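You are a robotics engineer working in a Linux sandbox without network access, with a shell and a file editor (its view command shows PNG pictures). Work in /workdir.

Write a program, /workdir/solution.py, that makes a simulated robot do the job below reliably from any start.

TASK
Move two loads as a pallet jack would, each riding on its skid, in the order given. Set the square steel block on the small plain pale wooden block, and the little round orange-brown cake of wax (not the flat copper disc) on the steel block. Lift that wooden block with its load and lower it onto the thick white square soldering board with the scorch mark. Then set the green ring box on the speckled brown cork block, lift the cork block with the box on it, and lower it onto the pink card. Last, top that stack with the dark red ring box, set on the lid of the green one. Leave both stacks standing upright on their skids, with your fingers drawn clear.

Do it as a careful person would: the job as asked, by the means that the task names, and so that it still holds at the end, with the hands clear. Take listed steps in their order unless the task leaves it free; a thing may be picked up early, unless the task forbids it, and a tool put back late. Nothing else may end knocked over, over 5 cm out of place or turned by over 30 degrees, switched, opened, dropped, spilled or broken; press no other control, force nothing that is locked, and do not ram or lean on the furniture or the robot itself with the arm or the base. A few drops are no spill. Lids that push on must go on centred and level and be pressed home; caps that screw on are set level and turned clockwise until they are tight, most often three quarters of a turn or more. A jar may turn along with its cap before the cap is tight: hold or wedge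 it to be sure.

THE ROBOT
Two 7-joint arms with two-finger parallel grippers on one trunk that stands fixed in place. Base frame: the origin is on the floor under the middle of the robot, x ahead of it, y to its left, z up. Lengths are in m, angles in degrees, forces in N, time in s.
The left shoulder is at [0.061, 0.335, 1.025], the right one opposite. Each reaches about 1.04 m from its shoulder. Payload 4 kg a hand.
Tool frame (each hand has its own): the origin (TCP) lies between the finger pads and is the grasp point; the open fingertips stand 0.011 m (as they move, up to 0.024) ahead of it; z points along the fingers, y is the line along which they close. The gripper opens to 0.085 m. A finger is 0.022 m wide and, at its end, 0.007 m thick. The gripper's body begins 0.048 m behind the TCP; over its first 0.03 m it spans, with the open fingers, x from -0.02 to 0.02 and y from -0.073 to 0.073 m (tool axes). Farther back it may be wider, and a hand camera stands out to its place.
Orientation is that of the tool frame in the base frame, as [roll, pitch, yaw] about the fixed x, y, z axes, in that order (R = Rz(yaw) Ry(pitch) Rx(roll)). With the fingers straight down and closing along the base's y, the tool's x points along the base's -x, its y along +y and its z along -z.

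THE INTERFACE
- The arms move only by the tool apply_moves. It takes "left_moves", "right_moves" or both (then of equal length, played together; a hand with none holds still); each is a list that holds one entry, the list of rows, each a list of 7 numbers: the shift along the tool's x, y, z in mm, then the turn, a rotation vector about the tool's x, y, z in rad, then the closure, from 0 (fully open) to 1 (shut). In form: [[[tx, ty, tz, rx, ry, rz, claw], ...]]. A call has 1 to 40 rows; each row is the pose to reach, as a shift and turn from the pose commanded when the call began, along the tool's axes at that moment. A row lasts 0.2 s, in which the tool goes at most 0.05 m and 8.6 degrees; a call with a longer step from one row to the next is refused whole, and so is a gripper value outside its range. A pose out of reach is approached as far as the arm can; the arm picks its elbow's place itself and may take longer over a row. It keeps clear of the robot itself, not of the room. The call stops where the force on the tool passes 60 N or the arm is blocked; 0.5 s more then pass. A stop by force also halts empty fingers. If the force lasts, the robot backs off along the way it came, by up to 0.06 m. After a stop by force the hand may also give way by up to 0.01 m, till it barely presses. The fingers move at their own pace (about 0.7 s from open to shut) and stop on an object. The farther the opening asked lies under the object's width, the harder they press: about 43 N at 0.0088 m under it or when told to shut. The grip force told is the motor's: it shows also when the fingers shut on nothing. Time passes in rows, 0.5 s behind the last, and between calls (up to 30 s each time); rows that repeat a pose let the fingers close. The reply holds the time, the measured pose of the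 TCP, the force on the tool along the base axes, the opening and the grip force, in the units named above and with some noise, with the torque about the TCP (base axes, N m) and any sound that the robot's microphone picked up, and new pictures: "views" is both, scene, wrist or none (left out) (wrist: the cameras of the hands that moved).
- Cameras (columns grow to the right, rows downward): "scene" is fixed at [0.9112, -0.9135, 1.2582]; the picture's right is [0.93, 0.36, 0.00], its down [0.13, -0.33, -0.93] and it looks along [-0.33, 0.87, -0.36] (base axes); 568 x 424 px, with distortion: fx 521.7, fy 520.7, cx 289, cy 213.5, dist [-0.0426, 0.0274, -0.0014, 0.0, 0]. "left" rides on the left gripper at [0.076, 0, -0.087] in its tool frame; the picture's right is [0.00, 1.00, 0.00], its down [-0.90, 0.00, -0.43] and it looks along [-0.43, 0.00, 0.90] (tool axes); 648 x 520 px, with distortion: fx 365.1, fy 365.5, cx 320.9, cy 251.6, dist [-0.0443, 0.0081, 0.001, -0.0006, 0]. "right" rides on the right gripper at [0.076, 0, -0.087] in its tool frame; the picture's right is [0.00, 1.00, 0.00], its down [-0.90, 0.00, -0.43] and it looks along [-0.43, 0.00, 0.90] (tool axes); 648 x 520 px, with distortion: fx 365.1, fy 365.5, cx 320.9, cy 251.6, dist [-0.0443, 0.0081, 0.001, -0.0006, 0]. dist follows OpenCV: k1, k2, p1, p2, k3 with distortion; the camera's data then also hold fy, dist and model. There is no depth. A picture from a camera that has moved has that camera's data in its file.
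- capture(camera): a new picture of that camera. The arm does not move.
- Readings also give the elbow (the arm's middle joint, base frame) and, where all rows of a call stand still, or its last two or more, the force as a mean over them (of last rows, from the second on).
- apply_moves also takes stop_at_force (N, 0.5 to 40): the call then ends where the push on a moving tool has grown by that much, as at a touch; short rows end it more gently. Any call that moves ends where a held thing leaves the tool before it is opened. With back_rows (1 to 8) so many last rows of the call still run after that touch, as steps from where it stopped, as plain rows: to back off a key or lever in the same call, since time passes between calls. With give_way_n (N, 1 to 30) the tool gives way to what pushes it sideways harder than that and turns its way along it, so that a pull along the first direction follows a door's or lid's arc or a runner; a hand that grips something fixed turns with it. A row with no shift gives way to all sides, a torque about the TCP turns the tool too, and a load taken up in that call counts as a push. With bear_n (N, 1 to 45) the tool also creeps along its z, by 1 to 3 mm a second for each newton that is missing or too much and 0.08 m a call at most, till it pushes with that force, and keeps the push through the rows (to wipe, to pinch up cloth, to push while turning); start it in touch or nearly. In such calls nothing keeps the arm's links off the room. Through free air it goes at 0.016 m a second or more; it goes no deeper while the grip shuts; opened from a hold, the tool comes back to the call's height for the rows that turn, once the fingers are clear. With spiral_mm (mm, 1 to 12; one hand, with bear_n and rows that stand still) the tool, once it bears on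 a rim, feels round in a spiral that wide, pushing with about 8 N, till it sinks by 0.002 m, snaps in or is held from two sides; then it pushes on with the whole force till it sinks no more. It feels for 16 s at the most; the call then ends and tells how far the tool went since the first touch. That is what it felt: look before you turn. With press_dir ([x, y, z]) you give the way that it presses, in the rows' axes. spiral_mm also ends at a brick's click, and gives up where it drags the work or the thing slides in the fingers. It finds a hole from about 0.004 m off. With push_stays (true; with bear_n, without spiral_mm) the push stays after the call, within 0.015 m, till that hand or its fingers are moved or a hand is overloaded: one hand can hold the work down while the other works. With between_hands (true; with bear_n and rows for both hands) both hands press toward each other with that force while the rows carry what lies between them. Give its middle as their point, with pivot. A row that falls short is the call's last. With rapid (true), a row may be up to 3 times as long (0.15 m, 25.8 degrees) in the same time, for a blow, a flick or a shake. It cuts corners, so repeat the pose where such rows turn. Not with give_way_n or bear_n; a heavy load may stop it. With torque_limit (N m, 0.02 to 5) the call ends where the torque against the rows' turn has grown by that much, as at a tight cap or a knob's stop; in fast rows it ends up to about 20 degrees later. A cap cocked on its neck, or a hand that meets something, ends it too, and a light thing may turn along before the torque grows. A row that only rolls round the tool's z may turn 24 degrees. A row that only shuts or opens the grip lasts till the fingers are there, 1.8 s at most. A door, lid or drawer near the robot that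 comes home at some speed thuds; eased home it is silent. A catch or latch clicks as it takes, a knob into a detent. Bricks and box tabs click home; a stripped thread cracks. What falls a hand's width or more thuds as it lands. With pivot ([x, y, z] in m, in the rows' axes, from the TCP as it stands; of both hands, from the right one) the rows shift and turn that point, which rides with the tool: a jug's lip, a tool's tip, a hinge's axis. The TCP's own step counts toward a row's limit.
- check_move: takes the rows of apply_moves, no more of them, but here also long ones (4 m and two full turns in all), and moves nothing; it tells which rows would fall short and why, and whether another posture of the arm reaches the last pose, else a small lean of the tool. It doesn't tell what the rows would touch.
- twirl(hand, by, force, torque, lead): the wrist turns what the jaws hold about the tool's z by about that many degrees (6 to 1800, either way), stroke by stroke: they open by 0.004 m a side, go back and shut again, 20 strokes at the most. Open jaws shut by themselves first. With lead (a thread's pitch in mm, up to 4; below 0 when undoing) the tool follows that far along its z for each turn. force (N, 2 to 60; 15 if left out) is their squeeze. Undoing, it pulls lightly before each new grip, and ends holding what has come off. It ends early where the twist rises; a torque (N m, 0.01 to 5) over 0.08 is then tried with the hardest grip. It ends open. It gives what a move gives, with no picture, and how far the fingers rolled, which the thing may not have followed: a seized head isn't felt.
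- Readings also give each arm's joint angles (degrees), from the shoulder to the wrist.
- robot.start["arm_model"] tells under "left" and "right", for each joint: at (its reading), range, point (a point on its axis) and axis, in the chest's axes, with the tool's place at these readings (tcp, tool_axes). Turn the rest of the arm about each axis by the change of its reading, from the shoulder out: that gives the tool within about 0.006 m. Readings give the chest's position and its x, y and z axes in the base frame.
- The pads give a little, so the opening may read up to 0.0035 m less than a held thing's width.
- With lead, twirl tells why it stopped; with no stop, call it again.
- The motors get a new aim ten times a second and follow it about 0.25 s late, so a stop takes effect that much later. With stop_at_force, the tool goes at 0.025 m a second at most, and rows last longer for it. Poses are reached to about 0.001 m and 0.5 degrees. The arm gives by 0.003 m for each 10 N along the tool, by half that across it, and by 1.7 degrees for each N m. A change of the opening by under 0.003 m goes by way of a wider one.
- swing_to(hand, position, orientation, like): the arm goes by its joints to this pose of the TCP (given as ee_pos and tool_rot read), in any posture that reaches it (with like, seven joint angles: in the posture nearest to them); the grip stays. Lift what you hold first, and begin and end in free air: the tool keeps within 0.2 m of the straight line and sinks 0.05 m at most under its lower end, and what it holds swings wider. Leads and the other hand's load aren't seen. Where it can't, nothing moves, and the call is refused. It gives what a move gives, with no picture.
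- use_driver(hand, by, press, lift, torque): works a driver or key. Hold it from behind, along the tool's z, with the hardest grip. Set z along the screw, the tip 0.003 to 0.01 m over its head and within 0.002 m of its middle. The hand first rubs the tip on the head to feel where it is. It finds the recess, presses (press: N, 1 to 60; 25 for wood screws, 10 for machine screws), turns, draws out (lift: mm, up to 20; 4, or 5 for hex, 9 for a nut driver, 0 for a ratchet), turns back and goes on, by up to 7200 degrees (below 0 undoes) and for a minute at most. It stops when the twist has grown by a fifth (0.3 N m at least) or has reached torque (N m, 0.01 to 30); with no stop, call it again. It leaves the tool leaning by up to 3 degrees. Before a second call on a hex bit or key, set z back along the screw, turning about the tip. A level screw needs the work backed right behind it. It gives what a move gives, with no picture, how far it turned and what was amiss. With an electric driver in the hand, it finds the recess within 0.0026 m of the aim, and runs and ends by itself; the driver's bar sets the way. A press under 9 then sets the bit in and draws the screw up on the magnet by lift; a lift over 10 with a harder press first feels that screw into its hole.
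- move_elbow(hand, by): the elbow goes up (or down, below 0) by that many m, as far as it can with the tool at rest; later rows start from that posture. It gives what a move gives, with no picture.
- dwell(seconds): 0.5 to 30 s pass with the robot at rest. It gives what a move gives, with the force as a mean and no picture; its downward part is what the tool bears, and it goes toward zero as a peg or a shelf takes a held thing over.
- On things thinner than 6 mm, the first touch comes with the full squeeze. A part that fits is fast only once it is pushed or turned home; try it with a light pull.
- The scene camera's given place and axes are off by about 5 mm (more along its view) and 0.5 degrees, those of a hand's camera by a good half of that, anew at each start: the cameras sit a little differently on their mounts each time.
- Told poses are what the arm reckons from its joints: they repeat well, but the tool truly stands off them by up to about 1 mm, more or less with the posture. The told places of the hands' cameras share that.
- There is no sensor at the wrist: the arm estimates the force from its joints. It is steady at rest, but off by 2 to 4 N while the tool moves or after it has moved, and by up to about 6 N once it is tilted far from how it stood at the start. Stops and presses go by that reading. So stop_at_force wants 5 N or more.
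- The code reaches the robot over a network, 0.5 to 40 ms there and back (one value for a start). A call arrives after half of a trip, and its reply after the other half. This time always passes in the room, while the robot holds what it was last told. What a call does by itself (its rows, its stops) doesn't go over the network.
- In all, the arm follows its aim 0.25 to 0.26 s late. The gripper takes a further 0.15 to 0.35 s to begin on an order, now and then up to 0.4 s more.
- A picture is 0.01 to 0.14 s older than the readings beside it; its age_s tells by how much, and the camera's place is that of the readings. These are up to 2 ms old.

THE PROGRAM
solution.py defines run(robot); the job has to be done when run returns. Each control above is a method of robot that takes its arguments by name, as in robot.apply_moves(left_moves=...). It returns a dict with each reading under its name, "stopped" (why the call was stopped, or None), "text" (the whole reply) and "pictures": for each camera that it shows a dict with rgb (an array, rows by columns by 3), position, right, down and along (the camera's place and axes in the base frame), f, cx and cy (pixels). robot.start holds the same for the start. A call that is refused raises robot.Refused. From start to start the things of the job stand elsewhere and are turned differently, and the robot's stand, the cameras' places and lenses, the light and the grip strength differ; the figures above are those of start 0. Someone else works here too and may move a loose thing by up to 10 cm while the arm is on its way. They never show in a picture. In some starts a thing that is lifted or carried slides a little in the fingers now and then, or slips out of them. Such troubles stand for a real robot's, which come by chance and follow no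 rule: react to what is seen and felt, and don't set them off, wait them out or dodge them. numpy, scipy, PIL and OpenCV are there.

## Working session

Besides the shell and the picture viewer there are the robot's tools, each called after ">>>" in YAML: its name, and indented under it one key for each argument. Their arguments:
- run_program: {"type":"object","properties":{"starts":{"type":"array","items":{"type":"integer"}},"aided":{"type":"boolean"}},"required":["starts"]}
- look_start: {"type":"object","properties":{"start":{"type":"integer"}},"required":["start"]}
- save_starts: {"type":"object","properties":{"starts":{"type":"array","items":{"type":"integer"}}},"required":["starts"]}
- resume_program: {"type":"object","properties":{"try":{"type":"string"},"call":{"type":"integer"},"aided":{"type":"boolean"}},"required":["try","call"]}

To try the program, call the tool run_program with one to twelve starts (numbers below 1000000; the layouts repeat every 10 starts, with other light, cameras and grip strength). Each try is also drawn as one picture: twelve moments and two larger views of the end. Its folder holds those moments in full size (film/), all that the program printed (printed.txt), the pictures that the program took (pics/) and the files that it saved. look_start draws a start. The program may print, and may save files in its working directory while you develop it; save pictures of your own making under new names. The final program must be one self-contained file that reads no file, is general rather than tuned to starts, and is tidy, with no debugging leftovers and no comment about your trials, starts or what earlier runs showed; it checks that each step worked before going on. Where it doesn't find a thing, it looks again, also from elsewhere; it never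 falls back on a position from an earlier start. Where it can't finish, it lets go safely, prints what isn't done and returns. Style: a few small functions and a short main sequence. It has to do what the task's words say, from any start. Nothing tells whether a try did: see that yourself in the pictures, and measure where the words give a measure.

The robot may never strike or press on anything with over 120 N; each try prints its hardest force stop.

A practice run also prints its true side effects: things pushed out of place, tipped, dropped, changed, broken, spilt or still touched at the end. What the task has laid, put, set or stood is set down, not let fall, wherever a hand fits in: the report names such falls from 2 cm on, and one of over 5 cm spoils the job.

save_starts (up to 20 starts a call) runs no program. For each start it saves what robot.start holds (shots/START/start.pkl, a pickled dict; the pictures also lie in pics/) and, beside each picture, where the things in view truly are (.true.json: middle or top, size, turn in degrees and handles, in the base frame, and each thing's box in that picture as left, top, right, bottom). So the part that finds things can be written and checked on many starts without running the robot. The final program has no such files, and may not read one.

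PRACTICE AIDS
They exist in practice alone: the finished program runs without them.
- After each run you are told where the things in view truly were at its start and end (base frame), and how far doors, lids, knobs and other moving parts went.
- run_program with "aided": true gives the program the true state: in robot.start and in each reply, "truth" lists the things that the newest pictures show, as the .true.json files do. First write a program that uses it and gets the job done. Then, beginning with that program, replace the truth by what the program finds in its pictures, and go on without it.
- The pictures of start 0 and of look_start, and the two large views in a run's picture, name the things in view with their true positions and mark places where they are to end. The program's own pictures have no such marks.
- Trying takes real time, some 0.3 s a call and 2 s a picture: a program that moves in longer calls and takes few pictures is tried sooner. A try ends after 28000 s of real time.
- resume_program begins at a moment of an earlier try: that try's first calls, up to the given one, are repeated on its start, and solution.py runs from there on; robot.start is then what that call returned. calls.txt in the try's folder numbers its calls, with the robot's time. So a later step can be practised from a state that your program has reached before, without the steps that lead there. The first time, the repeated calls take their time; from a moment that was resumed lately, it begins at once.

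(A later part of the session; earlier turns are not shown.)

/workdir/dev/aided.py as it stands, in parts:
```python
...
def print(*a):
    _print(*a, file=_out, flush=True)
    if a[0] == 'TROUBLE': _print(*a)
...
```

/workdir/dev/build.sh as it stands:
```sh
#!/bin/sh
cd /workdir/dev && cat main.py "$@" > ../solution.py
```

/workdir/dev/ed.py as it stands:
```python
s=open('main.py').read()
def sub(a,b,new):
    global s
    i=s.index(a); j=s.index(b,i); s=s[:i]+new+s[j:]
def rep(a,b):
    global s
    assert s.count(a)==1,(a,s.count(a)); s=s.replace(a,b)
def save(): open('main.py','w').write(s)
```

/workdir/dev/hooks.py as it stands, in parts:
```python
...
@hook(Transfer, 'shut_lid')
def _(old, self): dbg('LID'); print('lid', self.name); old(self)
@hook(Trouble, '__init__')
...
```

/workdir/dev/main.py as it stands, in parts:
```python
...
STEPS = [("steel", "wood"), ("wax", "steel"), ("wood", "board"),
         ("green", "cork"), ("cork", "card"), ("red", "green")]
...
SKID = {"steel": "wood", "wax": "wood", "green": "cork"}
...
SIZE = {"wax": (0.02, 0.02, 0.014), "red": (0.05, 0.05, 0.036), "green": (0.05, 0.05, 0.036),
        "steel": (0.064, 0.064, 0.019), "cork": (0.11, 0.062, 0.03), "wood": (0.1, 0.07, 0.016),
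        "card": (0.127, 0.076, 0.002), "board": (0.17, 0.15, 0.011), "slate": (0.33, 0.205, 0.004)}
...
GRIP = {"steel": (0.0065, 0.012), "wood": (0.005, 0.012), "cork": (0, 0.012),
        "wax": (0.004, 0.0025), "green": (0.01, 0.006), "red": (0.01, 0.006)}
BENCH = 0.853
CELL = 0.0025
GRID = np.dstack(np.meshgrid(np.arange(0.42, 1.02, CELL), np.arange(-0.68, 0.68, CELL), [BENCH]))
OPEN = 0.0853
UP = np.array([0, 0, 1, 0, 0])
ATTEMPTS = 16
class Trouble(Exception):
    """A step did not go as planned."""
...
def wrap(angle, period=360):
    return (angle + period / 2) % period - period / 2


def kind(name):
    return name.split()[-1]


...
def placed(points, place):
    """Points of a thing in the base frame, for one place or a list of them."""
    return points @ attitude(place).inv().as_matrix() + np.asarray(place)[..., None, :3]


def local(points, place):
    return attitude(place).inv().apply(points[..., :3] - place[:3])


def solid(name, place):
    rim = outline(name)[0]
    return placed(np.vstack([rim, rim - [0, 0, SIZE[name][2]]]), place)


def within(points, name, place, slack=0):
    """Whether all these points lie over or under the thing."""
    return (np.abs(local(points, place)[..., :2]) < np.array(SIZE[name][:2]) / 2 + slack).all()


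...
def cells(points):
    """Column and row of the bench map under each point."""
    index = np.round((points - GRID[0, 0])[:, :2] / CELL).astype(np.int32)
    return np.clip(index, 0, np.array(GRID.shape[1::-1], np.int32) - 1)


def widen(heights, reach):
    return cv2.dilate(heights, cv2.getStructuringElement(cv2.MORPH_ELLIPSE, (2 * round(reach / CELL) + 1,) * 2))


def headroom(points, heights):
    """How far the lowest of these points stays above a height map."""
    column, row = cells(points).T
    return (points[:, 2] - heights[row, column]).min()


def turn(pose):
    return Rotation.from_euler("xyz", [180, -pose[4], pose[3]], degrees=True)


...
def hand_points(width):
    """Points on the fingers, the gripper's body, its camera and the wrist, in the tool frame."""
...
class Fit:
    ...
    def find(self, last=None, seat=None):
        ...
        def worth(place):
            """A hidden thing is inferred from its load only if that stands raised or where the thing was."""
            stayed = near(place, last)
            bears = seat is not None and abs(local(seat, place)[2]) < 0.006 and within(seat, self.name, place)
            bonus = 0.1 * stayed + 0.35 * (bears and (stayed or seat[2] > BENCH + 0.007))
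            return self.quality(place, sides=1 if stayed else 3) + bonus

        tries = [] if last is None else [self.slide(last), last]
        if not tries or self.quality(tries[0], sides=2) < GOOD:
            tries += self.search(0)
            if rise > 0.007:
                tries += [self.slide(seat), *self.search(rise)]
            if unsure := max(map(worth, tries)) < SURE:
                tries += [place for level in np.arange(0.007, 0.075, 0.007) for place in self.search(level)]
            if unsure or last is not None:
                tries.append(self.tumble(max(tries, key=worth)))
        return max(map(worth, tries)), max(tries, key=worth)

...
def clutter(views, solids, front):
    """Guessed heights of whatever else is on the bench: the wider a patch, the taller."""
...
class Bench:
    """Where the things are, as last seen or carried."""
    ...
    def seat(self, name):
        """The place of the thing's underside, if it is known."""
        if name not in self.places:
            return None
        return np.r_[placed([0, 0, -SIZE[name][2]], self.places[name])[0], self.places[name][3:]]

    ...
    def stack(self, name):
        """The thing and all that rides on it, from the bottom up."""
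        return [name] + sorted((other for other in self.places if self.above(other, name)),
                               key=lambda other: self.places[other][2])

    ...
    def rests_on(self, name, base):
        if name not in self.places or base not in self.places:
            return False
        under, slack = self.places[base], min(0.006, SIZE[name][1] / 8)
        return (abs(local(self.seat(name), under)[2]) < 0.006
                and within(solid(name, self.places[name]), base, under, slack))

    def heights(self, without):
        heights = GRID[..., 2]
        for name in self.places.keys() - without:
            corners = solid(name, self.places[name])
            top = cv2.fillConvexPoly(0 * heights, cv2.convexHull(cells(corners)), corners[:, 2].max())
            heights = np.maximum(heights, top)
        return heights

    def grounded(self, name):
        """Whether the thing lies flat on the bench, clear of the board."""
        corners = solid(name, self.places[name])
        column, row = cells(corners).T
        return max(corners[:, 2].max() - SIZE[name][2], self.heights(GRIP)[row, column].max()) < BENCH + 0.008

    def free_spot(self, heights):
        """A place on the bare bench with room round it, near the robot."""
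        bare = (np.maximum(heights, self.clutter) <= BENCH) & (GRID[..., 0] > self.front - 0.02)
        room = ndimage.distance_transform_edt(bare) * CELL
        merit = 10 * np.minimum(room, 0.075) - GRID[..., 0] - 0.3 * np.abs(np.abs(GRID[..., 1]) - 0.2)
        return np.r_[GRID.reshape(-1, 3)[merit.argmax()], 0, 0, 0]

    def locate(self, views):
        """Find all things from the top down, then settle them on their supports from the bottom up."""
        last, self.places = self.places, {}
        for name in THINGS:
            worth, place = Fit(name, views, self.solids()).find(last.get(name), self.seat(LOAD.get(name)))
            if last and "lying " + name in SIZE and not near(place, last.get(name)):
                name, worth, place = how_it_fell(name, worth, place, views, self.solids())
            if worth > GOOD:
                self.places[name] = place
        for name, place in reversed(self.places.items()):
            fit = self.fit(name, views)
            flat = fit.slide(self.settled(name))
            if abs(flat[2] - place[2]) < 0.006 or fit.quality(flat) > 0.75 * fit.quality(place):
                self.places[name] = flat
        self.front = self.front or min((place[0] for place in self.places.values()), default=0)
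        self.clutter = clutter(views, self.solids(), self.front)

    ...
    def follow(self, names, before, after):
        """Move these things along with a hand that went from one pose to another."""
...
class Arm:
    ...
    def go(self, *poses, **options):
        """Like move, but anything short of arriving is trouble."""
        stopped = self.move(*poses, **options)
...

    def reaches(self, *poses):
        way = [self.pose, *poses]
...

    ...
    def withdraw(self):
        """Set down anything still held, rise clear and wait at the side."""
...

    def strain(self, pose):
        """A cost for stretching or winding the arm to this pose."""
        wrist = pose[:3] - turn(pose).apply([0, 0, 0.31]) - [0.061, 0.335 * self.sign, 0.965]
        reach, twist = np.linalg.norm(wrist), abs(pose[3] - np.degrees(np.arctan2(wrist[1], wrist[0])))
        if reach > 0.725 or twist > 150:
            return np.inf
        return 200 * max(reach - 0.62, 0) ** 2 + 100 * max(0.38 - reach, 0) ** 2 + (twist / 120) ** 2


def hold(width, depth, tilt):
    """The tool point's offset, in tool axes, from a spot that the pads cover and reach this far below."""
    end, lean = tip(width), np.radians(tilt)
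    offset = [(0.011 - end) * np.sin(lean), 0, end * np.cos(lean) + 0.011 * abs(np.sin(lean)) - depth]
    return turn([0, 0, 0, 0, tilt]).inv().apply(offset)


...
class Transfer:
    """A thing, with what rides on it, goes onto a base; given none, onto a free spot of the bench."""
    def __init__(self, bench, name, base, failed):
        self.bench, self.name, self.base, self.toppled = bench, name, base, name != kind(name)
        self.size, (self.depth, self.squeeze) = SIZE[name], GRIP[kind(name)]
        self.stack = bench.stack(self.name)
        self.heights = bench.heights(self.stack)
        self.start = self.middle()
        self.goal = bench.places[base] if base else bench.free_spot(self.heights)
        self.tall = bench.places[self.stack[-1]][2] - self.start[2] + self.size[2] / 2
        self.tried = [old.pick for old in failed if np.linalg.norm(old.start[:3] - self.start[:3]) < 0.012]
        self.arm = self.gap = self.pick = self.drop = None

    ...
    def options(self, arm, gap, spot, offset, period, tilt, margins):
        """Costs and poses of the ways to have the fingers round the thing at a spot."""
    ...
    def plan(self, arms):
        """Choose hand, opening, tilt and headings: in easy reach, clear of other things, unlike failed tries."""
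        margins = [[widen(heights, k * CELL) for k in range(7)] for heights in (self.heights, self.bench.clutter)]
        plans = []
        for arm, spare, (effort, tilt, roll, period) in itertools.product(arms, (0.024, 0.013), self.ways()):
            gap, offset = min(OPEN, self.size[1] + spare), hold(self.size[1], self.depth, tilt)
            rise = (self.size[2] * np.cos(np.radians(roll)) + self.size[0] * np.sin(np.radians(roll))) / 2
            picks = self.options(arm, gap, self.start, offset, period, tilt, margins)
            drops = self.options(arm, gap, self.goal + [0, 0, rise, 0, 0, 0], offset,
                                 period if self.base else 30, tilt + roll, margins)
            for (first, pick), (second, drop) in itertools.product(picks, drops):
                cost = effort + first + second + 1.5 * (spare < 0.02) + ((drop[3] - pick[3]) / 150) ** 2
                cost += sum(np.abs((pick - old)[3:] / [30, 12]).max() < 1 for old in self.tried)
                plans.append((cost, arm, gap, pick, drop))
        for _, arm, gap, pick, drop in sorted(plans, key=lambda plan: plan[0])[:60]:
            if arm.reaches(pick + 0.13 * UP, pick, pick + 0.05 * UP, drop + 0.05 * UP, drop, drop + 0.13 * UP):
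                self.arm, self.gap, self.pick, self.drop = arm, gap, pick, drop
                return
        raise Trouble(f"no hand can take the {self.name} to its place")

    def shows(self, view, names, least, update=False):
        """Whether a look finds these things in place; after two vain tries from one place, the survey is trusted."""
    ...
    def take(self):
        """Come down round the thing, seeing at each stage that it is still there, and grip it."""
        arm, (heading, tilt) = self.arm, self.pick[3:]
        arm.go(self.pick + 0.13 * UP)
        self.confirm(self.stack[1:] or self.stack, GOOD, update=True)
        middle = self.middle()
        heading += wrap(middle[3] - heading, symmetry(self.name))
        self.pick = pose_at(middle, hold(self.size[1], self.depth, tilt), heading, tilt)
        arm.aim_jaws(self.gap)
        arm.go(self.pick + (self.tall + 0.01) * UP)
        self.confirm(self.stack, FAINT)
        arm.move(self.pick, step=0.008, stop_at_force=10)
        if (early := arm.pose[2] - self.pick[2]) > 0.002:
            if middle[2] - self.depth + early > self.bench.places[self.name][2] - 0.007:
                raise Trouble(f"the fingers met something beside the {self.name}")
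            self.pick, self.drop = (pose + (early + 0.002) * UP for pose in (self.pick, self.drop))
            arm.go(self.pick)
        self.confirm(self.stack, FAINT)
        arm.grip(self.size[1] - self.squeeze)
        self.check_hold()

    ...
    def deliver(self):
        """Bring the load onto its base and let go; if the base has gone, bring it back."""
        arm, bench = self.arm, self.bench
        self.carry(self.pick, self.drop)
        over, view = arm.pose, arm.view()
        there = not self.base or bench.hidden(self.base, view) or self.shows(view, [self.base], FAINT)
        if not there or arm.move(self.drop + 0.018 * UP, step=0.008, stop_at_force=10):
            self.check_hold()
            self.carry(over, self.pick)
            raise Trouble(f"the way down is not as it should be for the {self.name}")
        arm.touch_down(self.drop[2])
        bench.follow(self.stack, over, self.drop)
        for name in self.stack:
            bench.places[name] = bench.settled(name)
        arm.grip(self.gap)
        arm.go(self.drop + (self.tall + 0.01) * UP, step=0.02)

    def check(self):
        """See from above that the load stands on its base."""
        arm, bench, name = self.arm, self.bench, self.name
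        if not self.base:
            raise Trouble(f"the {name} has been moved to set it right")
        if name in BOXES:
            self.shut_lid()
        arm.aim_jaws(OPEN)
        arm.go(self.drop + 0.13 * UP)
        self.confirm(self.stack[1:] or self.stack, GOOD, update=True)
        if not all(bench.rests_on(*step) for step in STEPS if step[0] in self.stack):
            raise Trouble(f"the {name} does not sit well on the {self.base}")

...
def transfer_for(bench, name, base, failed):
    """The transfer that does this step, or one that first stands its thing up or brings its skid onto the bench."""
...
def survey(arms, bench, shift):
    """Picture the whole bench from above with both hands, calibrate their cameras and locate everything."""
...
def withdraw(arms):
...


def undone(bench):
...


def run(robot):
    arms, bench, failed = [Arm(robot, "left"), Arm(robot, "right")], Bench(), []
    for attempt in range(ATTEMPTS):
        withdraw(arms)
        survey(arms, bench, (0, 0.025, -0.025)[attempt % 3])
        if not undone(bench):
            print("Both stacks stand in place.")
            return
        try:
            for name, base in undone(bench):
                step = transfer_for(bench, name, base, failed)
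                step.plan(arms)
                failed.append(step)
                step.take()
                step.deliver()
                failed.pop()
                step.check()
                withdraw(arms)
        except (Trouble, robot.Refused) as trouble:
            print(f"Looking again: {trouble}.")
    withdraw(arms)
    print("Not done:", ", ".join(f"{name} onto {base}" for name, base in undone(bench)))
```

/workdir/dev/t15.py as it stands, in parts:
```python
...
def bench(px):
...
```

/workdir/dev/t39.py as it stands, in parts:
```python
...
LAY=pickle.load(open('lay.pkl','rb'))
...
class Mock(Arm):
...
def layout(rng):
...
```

```bash
cd /workdir/dev; cp main.py main_v4.py; cat > e2.py <<'E'
from ed import *
rep('''        under, slack = self.places[base], min(0.006, SIZE[name][1] / 8)
        return (abs(local(self.seat(name), under)[2]) < 0.006
                and within(solid(name, self.places[name]), base, under, slack))
''','''        under, slack = self.places[base], min(0.006, SIZE[name][1] / 8)
        *offset, gap = local(self.seat(name), under)
        centred = base == "card" and np.linalg.norm(offset) < 0.012
        return abs(gap) < 0.006 and (centred or within(solid(name, self.places[name]), base, under, slack))
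''')
sub('''    def free_spot(self, heights):''','''    def locate(''','''    def free_spot(self, heights, toward):
        """A place on the bare bench with room round it, near the robot and on the side of another place."""
        bare = (np.maximum(heights, self.clutter) <= BENCH) & (GRID[..., 0] > self.front - 0.02)
        room = ndimage.distance_transform_edt(bare) * CELL
        merit = 10 * np.minimum(room, 0.075) - GRID[..., 0] - 0.3 * np.abs(GRID[..., 1] - toward[1])
        return np.r_[GRID.reshape(-1, 3)[merit.argmax()], 0, 0, 0]

''')
sub('''    def strain(self, pose):''','''def hold(''','''    def wrist(self, pose):
        """Where the wrist is at this pose, from the shoulder."""
        return pose[:3] - turn(pose).apply([0, 0, 0.31]) - [0.061, 0.335 * self.sign, 0.965]

    def strain(self, pose):
        """A cost for stretching or winding the arm to this pose."""
        wrist = self.wrist(pose)
        reach, twist = np.linalg.norm(wrist), abs(pose[3] - np.degrees(np.arctan2(wrist[1], wrist[0])))
        if reach > REACH or twist > 150:
            return np.inf
        return 200 * max(reach - 0.62, 0) ** 2 + 100 * max(0.38 - reach, 0) ** 2 + (twist / 120) ** 2

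    def lookout(self, pose):
        """A pose well above this one, drawn back as far as the arm's length demands."""
        high = pose + 0.13 * UP
        wrist = self.wrist(high)
        return high - np.r_[wrist * max(0, 1 - REACH / np.linalg.norm(wrist)), 0, 0]


''')
rep('''OPEN = 0.0853
''','''OPEN, REACH = 0.0853, 0.735
''')
rep('''        self.goal = bench.places[base] if base else bench.free_spot(self.heights)
        self.tall = bench.places[self.stack[-1]][2] - self.start[2] + self.size[2] / 2
''','''        toward = bench.places.get(dict(STEPS)[kind(name)], self.start)
        self.goal = bench.places[base] if base else bench.free_spot(self.heights, toward)
        self.clear = (bench.places[self.stack[-1]][2] - self.start[2] + self.size[2] / 2 + 0.01) * UP
''')
rep('''            drops = self.options(arm, gap, self.goal + [0, 0, rise, 0, 0, 0], offset,
                                 period if self.base else 30, tilt + roll, margins)
''','''            drops = self.options(arm, gap, self.goal + [0, 0, rise, 0, 0, 0], offset,
                                 15 if self.base in (None, "board", "card") else period, tilt + roll, margins)
''')
rep('''                cost += sum(np.abs((pick - old)[3:] / [30, 12]).max() < 1 for old in self.tried)
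''','''                cost += sum(np.abs((pick - old)[3:] / [30, 12]).max() < 1 for old in self.tried)
                cost += abs(wrap(drop[3] - self.goal[3], period)) / 10 if self.base else 0
''')
rep('''            if arm.reaches(pick + 0.13 * UP, pick, pick + 0.05 * UP, drop + 0.05 * UP, drop, drop + 0.13 * UP):
''','''            if arm.reaches(arm.lookout(pick), pick + self.clear, drop + self.clear, arm.lookout(drop)):
''')
rep('''        arm.go(self.pick + 0.13 * UP)
''','''        arm.go(arm.lookout(self.pick))
''')
rep('''        arm.go(self.pick + (self.tall + 0.01) * UP)
''','''        arm.go(self.pick + self.clear)
''')
rep('''        arm.go(self.drop + (self.tall + 0.01) * UP, step=0.02)
''','''        arm.go(self.drop + self.clear, step=0.02)
''')
rep('''        arm.go(self.drop + 0.13 * UP)
''','''        arm.go(arm.lookout(self.drop))
''')
save()
E
python e2.py; grep -n "tall\|0\.13" main.py; sed -n '/^def transfer_for/,/^def survey/p' main.py
```

```text
390:    """Guessed heights of whatever else is on the bench: the wider a patch, the taller."""
607:        high = pose + 0.13 * UP
def transfer_for(bench, name, base, failed):
    """The transfer that does this step, or one that first stands its thing up or brings its skid onto the bench."""
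    seen, skid = {kind(other): other for other in bench.places}, SKID.get(name)
    for needed in (name, base, skid or base):
        if needed not in seen:
            raise Trouble(f"the {needed} is not to be seen")
    if skid and not bench.grounded(skid):
        in_the_way = within(bench.places[seen[name]], skid, bench.places[skid], SIZE[name][0] / 2 + 0.025)
        return Transfer(bench, seen[name] if in_the_way else skid, None, failed)
    return Transfer(bench, seen[name], base if seen[name] == name else None, failed)


def survey(arms, bench, shift):
```

```bash
cd /workdir/dev; cat > e3.py <<'E'
from ed import *
rep('''arm.reaches(arm.lookout(pick), pick + self.clear, drop + self.clear, arm.lookout(drop))''',
    '''arm.reaches(arm.lookout(pick), pick, pick + self.clear, drop + self.clear, drop, arm.lookout(drop))''')
rep('''                return
        raise Trouble(f"no hand can take the {self.name} to its place")
''','''                return self
        raise Trouble(f"no hand can take the {self.name} to its place")

    def blocker(self):
        """One of the job's things that stands beside this one, just where the fingers have to come down."""
        bench, hand = self.bench, turn(self.pick).apply(hand_points(self.gap)) + self.pick[:3]
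        for other in sorted(GRIP.keys() & bench.places.keys() - {*self.stack}):
            struck = headroom(hand, bench.heights(bench.places.keys() - {other})) < 0
            if struck and bench.grounded(other) and bench.grounded(self.name):
                return other
        return None
''')
sub('''def transfer_for(''','''def survey(''','''def transfer_for(arms, bench, name, base, failed):
    """The transfer that does this step, or one that first rights its thing, grounds its skid or makes room."""
    seen, skid = {kind(other): other for other in bench.places}, SKID.get(name)
    for needed in (name, base, skid or base):
        if needed not in seen:
            raise Trouble(f"the {needed} is not to be seen")
    if skid and not bench.grounded(skid):
        in_the_way = within(bench.places[seen[name]], skid, bench.places[skid], SIZE[name][0] / 2 + 0.025)
        return Transfer(bench, seen[name] if in_the_way else skid, None, failed).plan(arms)
    step = Transfer(bench, seen[name], base if seen[name] == name else None, failed).plan(arms)
    return Transfer(bench, blocker, None, failed).plan(arms) if (blocker := step.blocker()) else step


''')
rep('''                step = transfer_for(bench, name, base, failed)
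                step.plan(arms)
''','''                step = transfer_for(arms, bench, name, base, failed)
''')
rep('''has been moved to set it right"''','''has been set aside first"''')
save()
E
python e3.py; cat > t41.py <<'E'
from t39 import *
Mock.reaches=lambda s,*p: max(np.linalg.norm(s.wrist(q)) for q in p)<0.748
if __name__=='__main__':
  rng=np.random.default_rng(int(sys.argv[1])); t0=time.time(); k=0; skews=collections.Counter(); far=collections.Counter()
  while time.time()-t0<520:
    b=layout(rng); k+=1
    for it in range(10):
        if not undone(b): break
        name,base=undone(b)[0]
        try: s=transfer_for(arms,b,name,base,[])
        except Trouble as e: print(k,e,b.places[name][[0,1,3]],b.places[base][[0,1,3]]); break
        if not s.base: print(k,'aside',s.name,'for',name,s.start[:2],'->',s.goal[:2])
        elif base in ('card','board'): skews[base,round(abs(wrap(s.drop[3]-s.goal[3],180)))]+=1
        far[round(max(np.linalg.norm(s.arm.wrist(q)) for q in (s.pick,s.drop)),2)]+=1
        for w,pose in (('pick',s.pick),('drop',s.drop)):
            hand=turn(pose).apply(hand_points(s.gap))+pose[:3]
            hit=[o for o in b.places.keys()-s.stack if headroom(hand,b.heights(b.places.keys()-{o}))<0]
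            if hit: print(k,s.name,w,hit,'gap %.0f'%(1000*s.gap),pose.round(2),flush=True)
        b.follow(s.stack,s.pick,s.drop)
    else: print(k,'LOOP')
  print('layouts',k,sorted(skews.items()),sorted((float(a),n) for a,n in far.items() if a>0.68))
E
(python t41.py 1 > o1.txt 2>&1 &); python t41.py 2 > o2.txt 2>&1; sleep 8; cat o1.txt o2.txt
```

```text
140 no hand can take the wood to its place [ 0.77  0.26 88.89] [  0.85  -0.11 176.03]
216 aside cork for wood [0.62 0.13] -> [ 0.61 -0.64]
295 aside cork for wood [0.65 0.07] -> [ 0.66 -0.19]
layouts 317 [(('board', 0), 316), (('card', 0), 284), (('card', 15), 20), (('card', 30), 6), (('card', 45), 5), (('card', 60), 1)] [(0.69, 26), (0.7, 15), (0.71, 14), (0.72, 8), (0.73, 6)]
21 no hand can take the wood to its place [  0.78   0.27 -91.9 ] [  0.85  -0.11 176.03]
26 aside cork for wood [0.61 0.11] -> [ 0.61 -0.09]
60 aside cork for wood [ 0.64 -0.  ] -> [ 0.63 -0.59]
70 aside cork for wood [0.62 0.03] -> [ 0.63 -0.5 ]
162 aside cork for wood [0.59 0.02] -> [ 0.63 -0.61]
188 aside cork for wood [0.58 0.11] -> [ 0.55 -0.45]
191 aside cork for wood [0.52 0.09] -> [ 0.57 -0.45]
layouts 310 [(('board', 0), 309), (('card', 0), 282), (('card', 15), 13), (('card', 30), 12), (('card', 45), 2)] [(0.69, 28), (0.7, 20), (0.71, 13), (0.72, 10), (0.73, 3)]
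```

```bash
cd /workdir/dev; cat > e4.py <<'E'
from ed import *
rep('''near the robot and on the side of another place."""''','''near the robot and toward another place."""''')
rep('''- 0.3 * np.abs(GRID[..., 1] - toward[1])''','''- 2 * (GRID[..., 1] - toward[1]) ** 2''')
rep('''        toward = bench.places.get(dict(STEPS)[kind(name)], self.start)
        self.goal = bench.places[base] if base else bench.free_spot(self.heights, toward)
''','''        halfway = (self.start + bench.places.get(dict(STEPS)[kind(name)], self.start)) / 2
        self.goal = bench.places[base] if base else bench.free_spot(self.heights, halfway)
''')
save()
E
python e4.py; cat > t42.py <<'E'
from t39 import *
rng=np.random.default_rng(5); ims=[]
for k in range(10):
    places,cl,front=LAY[k]; b=Bench(); b.places=dict(places); b.clutter=cl; b.front=front
    im=cv2.cvtColor(np.clip((np.maximum(b.heights([]),cl)-BENCH)*3000+60*(np.maximum(b.heights([]),cl)>BENCH),0,255).astype(np.uint8),cv2.COLOR_GRAY2BGR)
    for n,col in (('cork',(0,0,255)),('wood',(0,255,255)),('red',(255,0,255))):
        if n=='wood': b.places['wood']=np.r_[b.places['board'][:2],0.884,0,0,0]
        g=Transfer(b,n,None,[]).goal; cv2.circle(im,tuple(cells(g[None,:3])[0].tolist()),24,col,1)
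    ims.append(np.ascontiguousarray(im.transpose(1,0,2)[::-1,::-1]))
cv2.imwrite('m.png',np.vstack([np.hstack(ims[i:i+2]) for i in range(0,10,2)]))
E
python t42.py
```

```text
(no output)
```

View /workdir/dev/m.png

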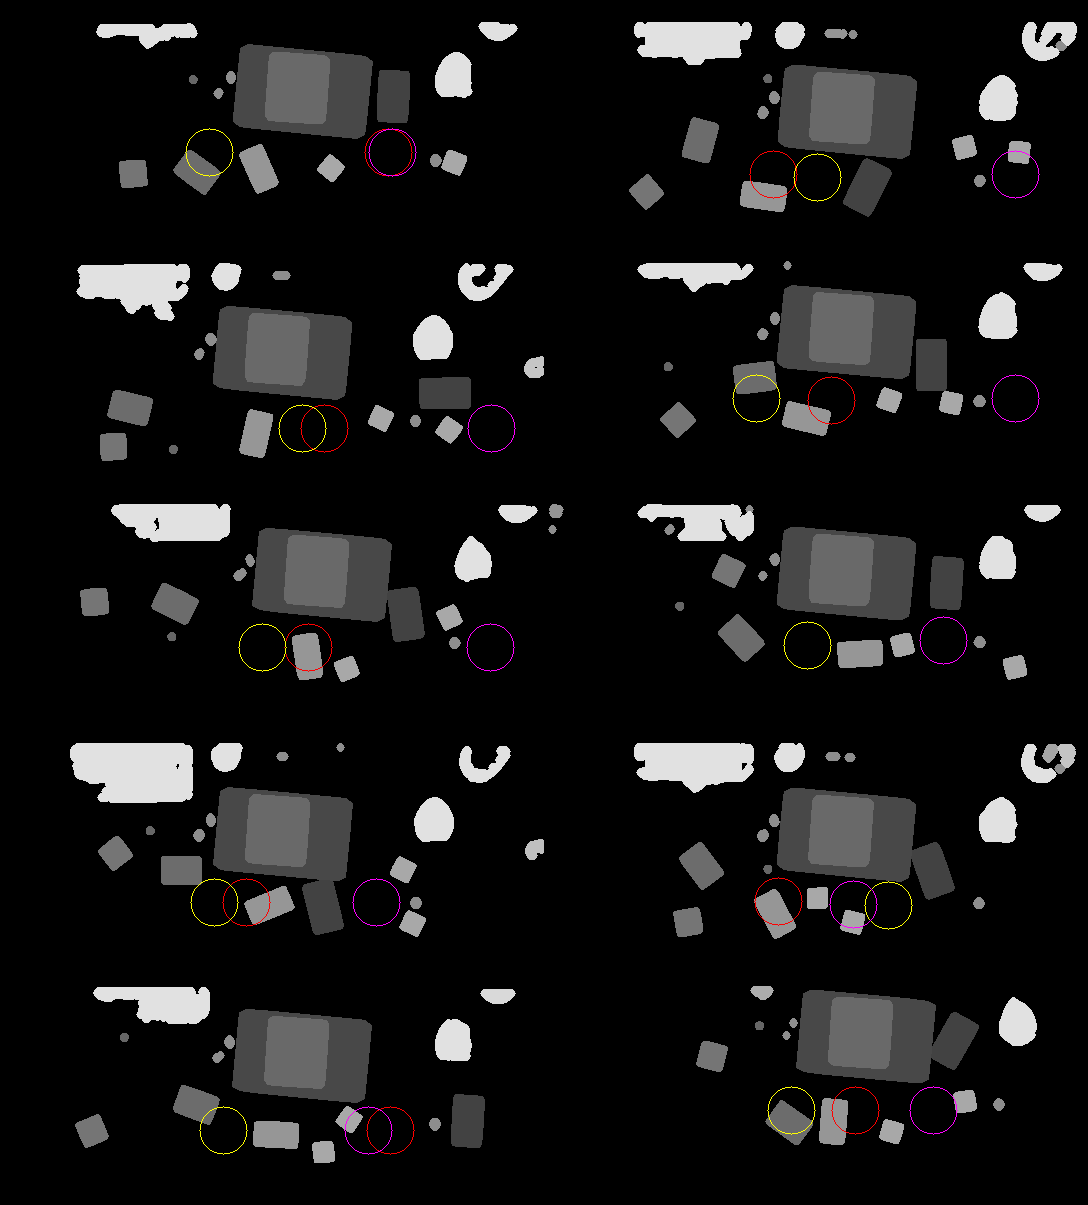

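```bash
cd /workdir/dev; cat > e5.py <<'E'
from ed import *
rep('''near the robot and toward another place."""''','''near the robot and part of the way toward this place."""''')
rep('''(GRID[..., 1] - toward[1]) ** 2''','''(GRID[..., 1] - 0.6 * toward[1]) ** 2''')
save()
E
python e5.py; cat > shuffle.py <<'E'


RANGE = dict(steel=(.55, .82, .17, .5), wood=(.57, .73, .08, .33), wax=(.54, .89, .1, .4), green=(.55, .72, -.42, 0.02), red=(.55, .72, -.52, -.08), cork=(.57, .62, -.13, .14))
_run2 = run
def run(robot):
    arms, b = [Arm(robot, "left"), Arm(robot, "right")], Bench()
    rng = np.random.default_rng(int(robot.start["pictures"]["left"]["rgb"].sum()))
    withdraw(arms); survey(arms, b, 0)
    off = b.places['board'][:2] - [.801, -.065]; block = rng.random() < 0.5
    for n, (x0, x1, y0, y1) in RANGE.items():
        for k in range(400):
            if n not in b.places: break
            p = np.r_[[rng.uniform(x0, x1), rng.uniform(y0, y1)] + off, BENCH, rng.uniform(-180, 180), 0, 0]
            if block and n == 'wood' and k < 200: p[1] = rng.uniform(0.1, 0.2) + off[1]; p[0] = rng.uniform(.58, .64) + off[0]; p[3] = rng.uniform(-30, 30)
            if block and n == 'cork' and k < 200:
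                w = b.places['wood']; p[:2] = placed([rng.uniform(-.015, .015), rng.choice([-1, 1]) * (0.09 + rng.uniform(0.006, 0.014)), 0], w)[0][:2]; p[3] = w[3] + 90 + rng.uniform(-8, 8)
                if p[1] > w[1] or p[0] < 0.56 + off[0]: continue
            s = solid(n, p); s = np.vstack([s, (s + p[:3]) / 2]); c, r = cells(s).T
            if max(widen(b.heights([n]), 0.003)[r, c].max(), b.clutter[r, c].max()) > BENCH or p[1] - off[1] < -0.52: continue
            if any(np.linalg.norm(p[:2] - q[:2]) < 0.085 for o, q in b.places.items() if o != n): continue
            t = Transfer(b, n, None, []); t.goal = p; t.base = 'slate'
            try:
                t.plan(arms); t.base = None
            except Trouble: continue
            if headroom(turn(t.drop).apply(hand_points(t.gap)) + t.drop[:3], np.maximum(t.heights, b.clutter)) < 0: continue
            try:
                t.take(); t.deliver(); withdraw(arms)
            except Trouble:
                withdraw(arms); survey(arms, b, 0)
            break
    print('shuffled at %.0f s' % CLOCK[0], 'blocking' * block, {n: b.places[n][[0, 1, 3]].round(2).tolist() for n in RANGE if n in b.places})
    _run2(robot)
E
sed -i 's/old(self, \*a); dbg(.PLAN\(.*\)$/r = old(self, *a); dbg('"'"'PLAN\1; return r/' hooks.py; sed -i "s/ print('lid', self.name);//" hooks.py; grep -n "PLAN\|LID" hooks.py; ./build.sh hooks.py shuffle.py; awk 'length>120' main.py
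```

```text
69:    r = old(self, *a); dbg('PLAN', self.stack, self.base, self.arm.side, '%.3f' % self.gap, self.pick, self.drop); return r
71:def _(old, self): dbg('LID'); old(self)
```

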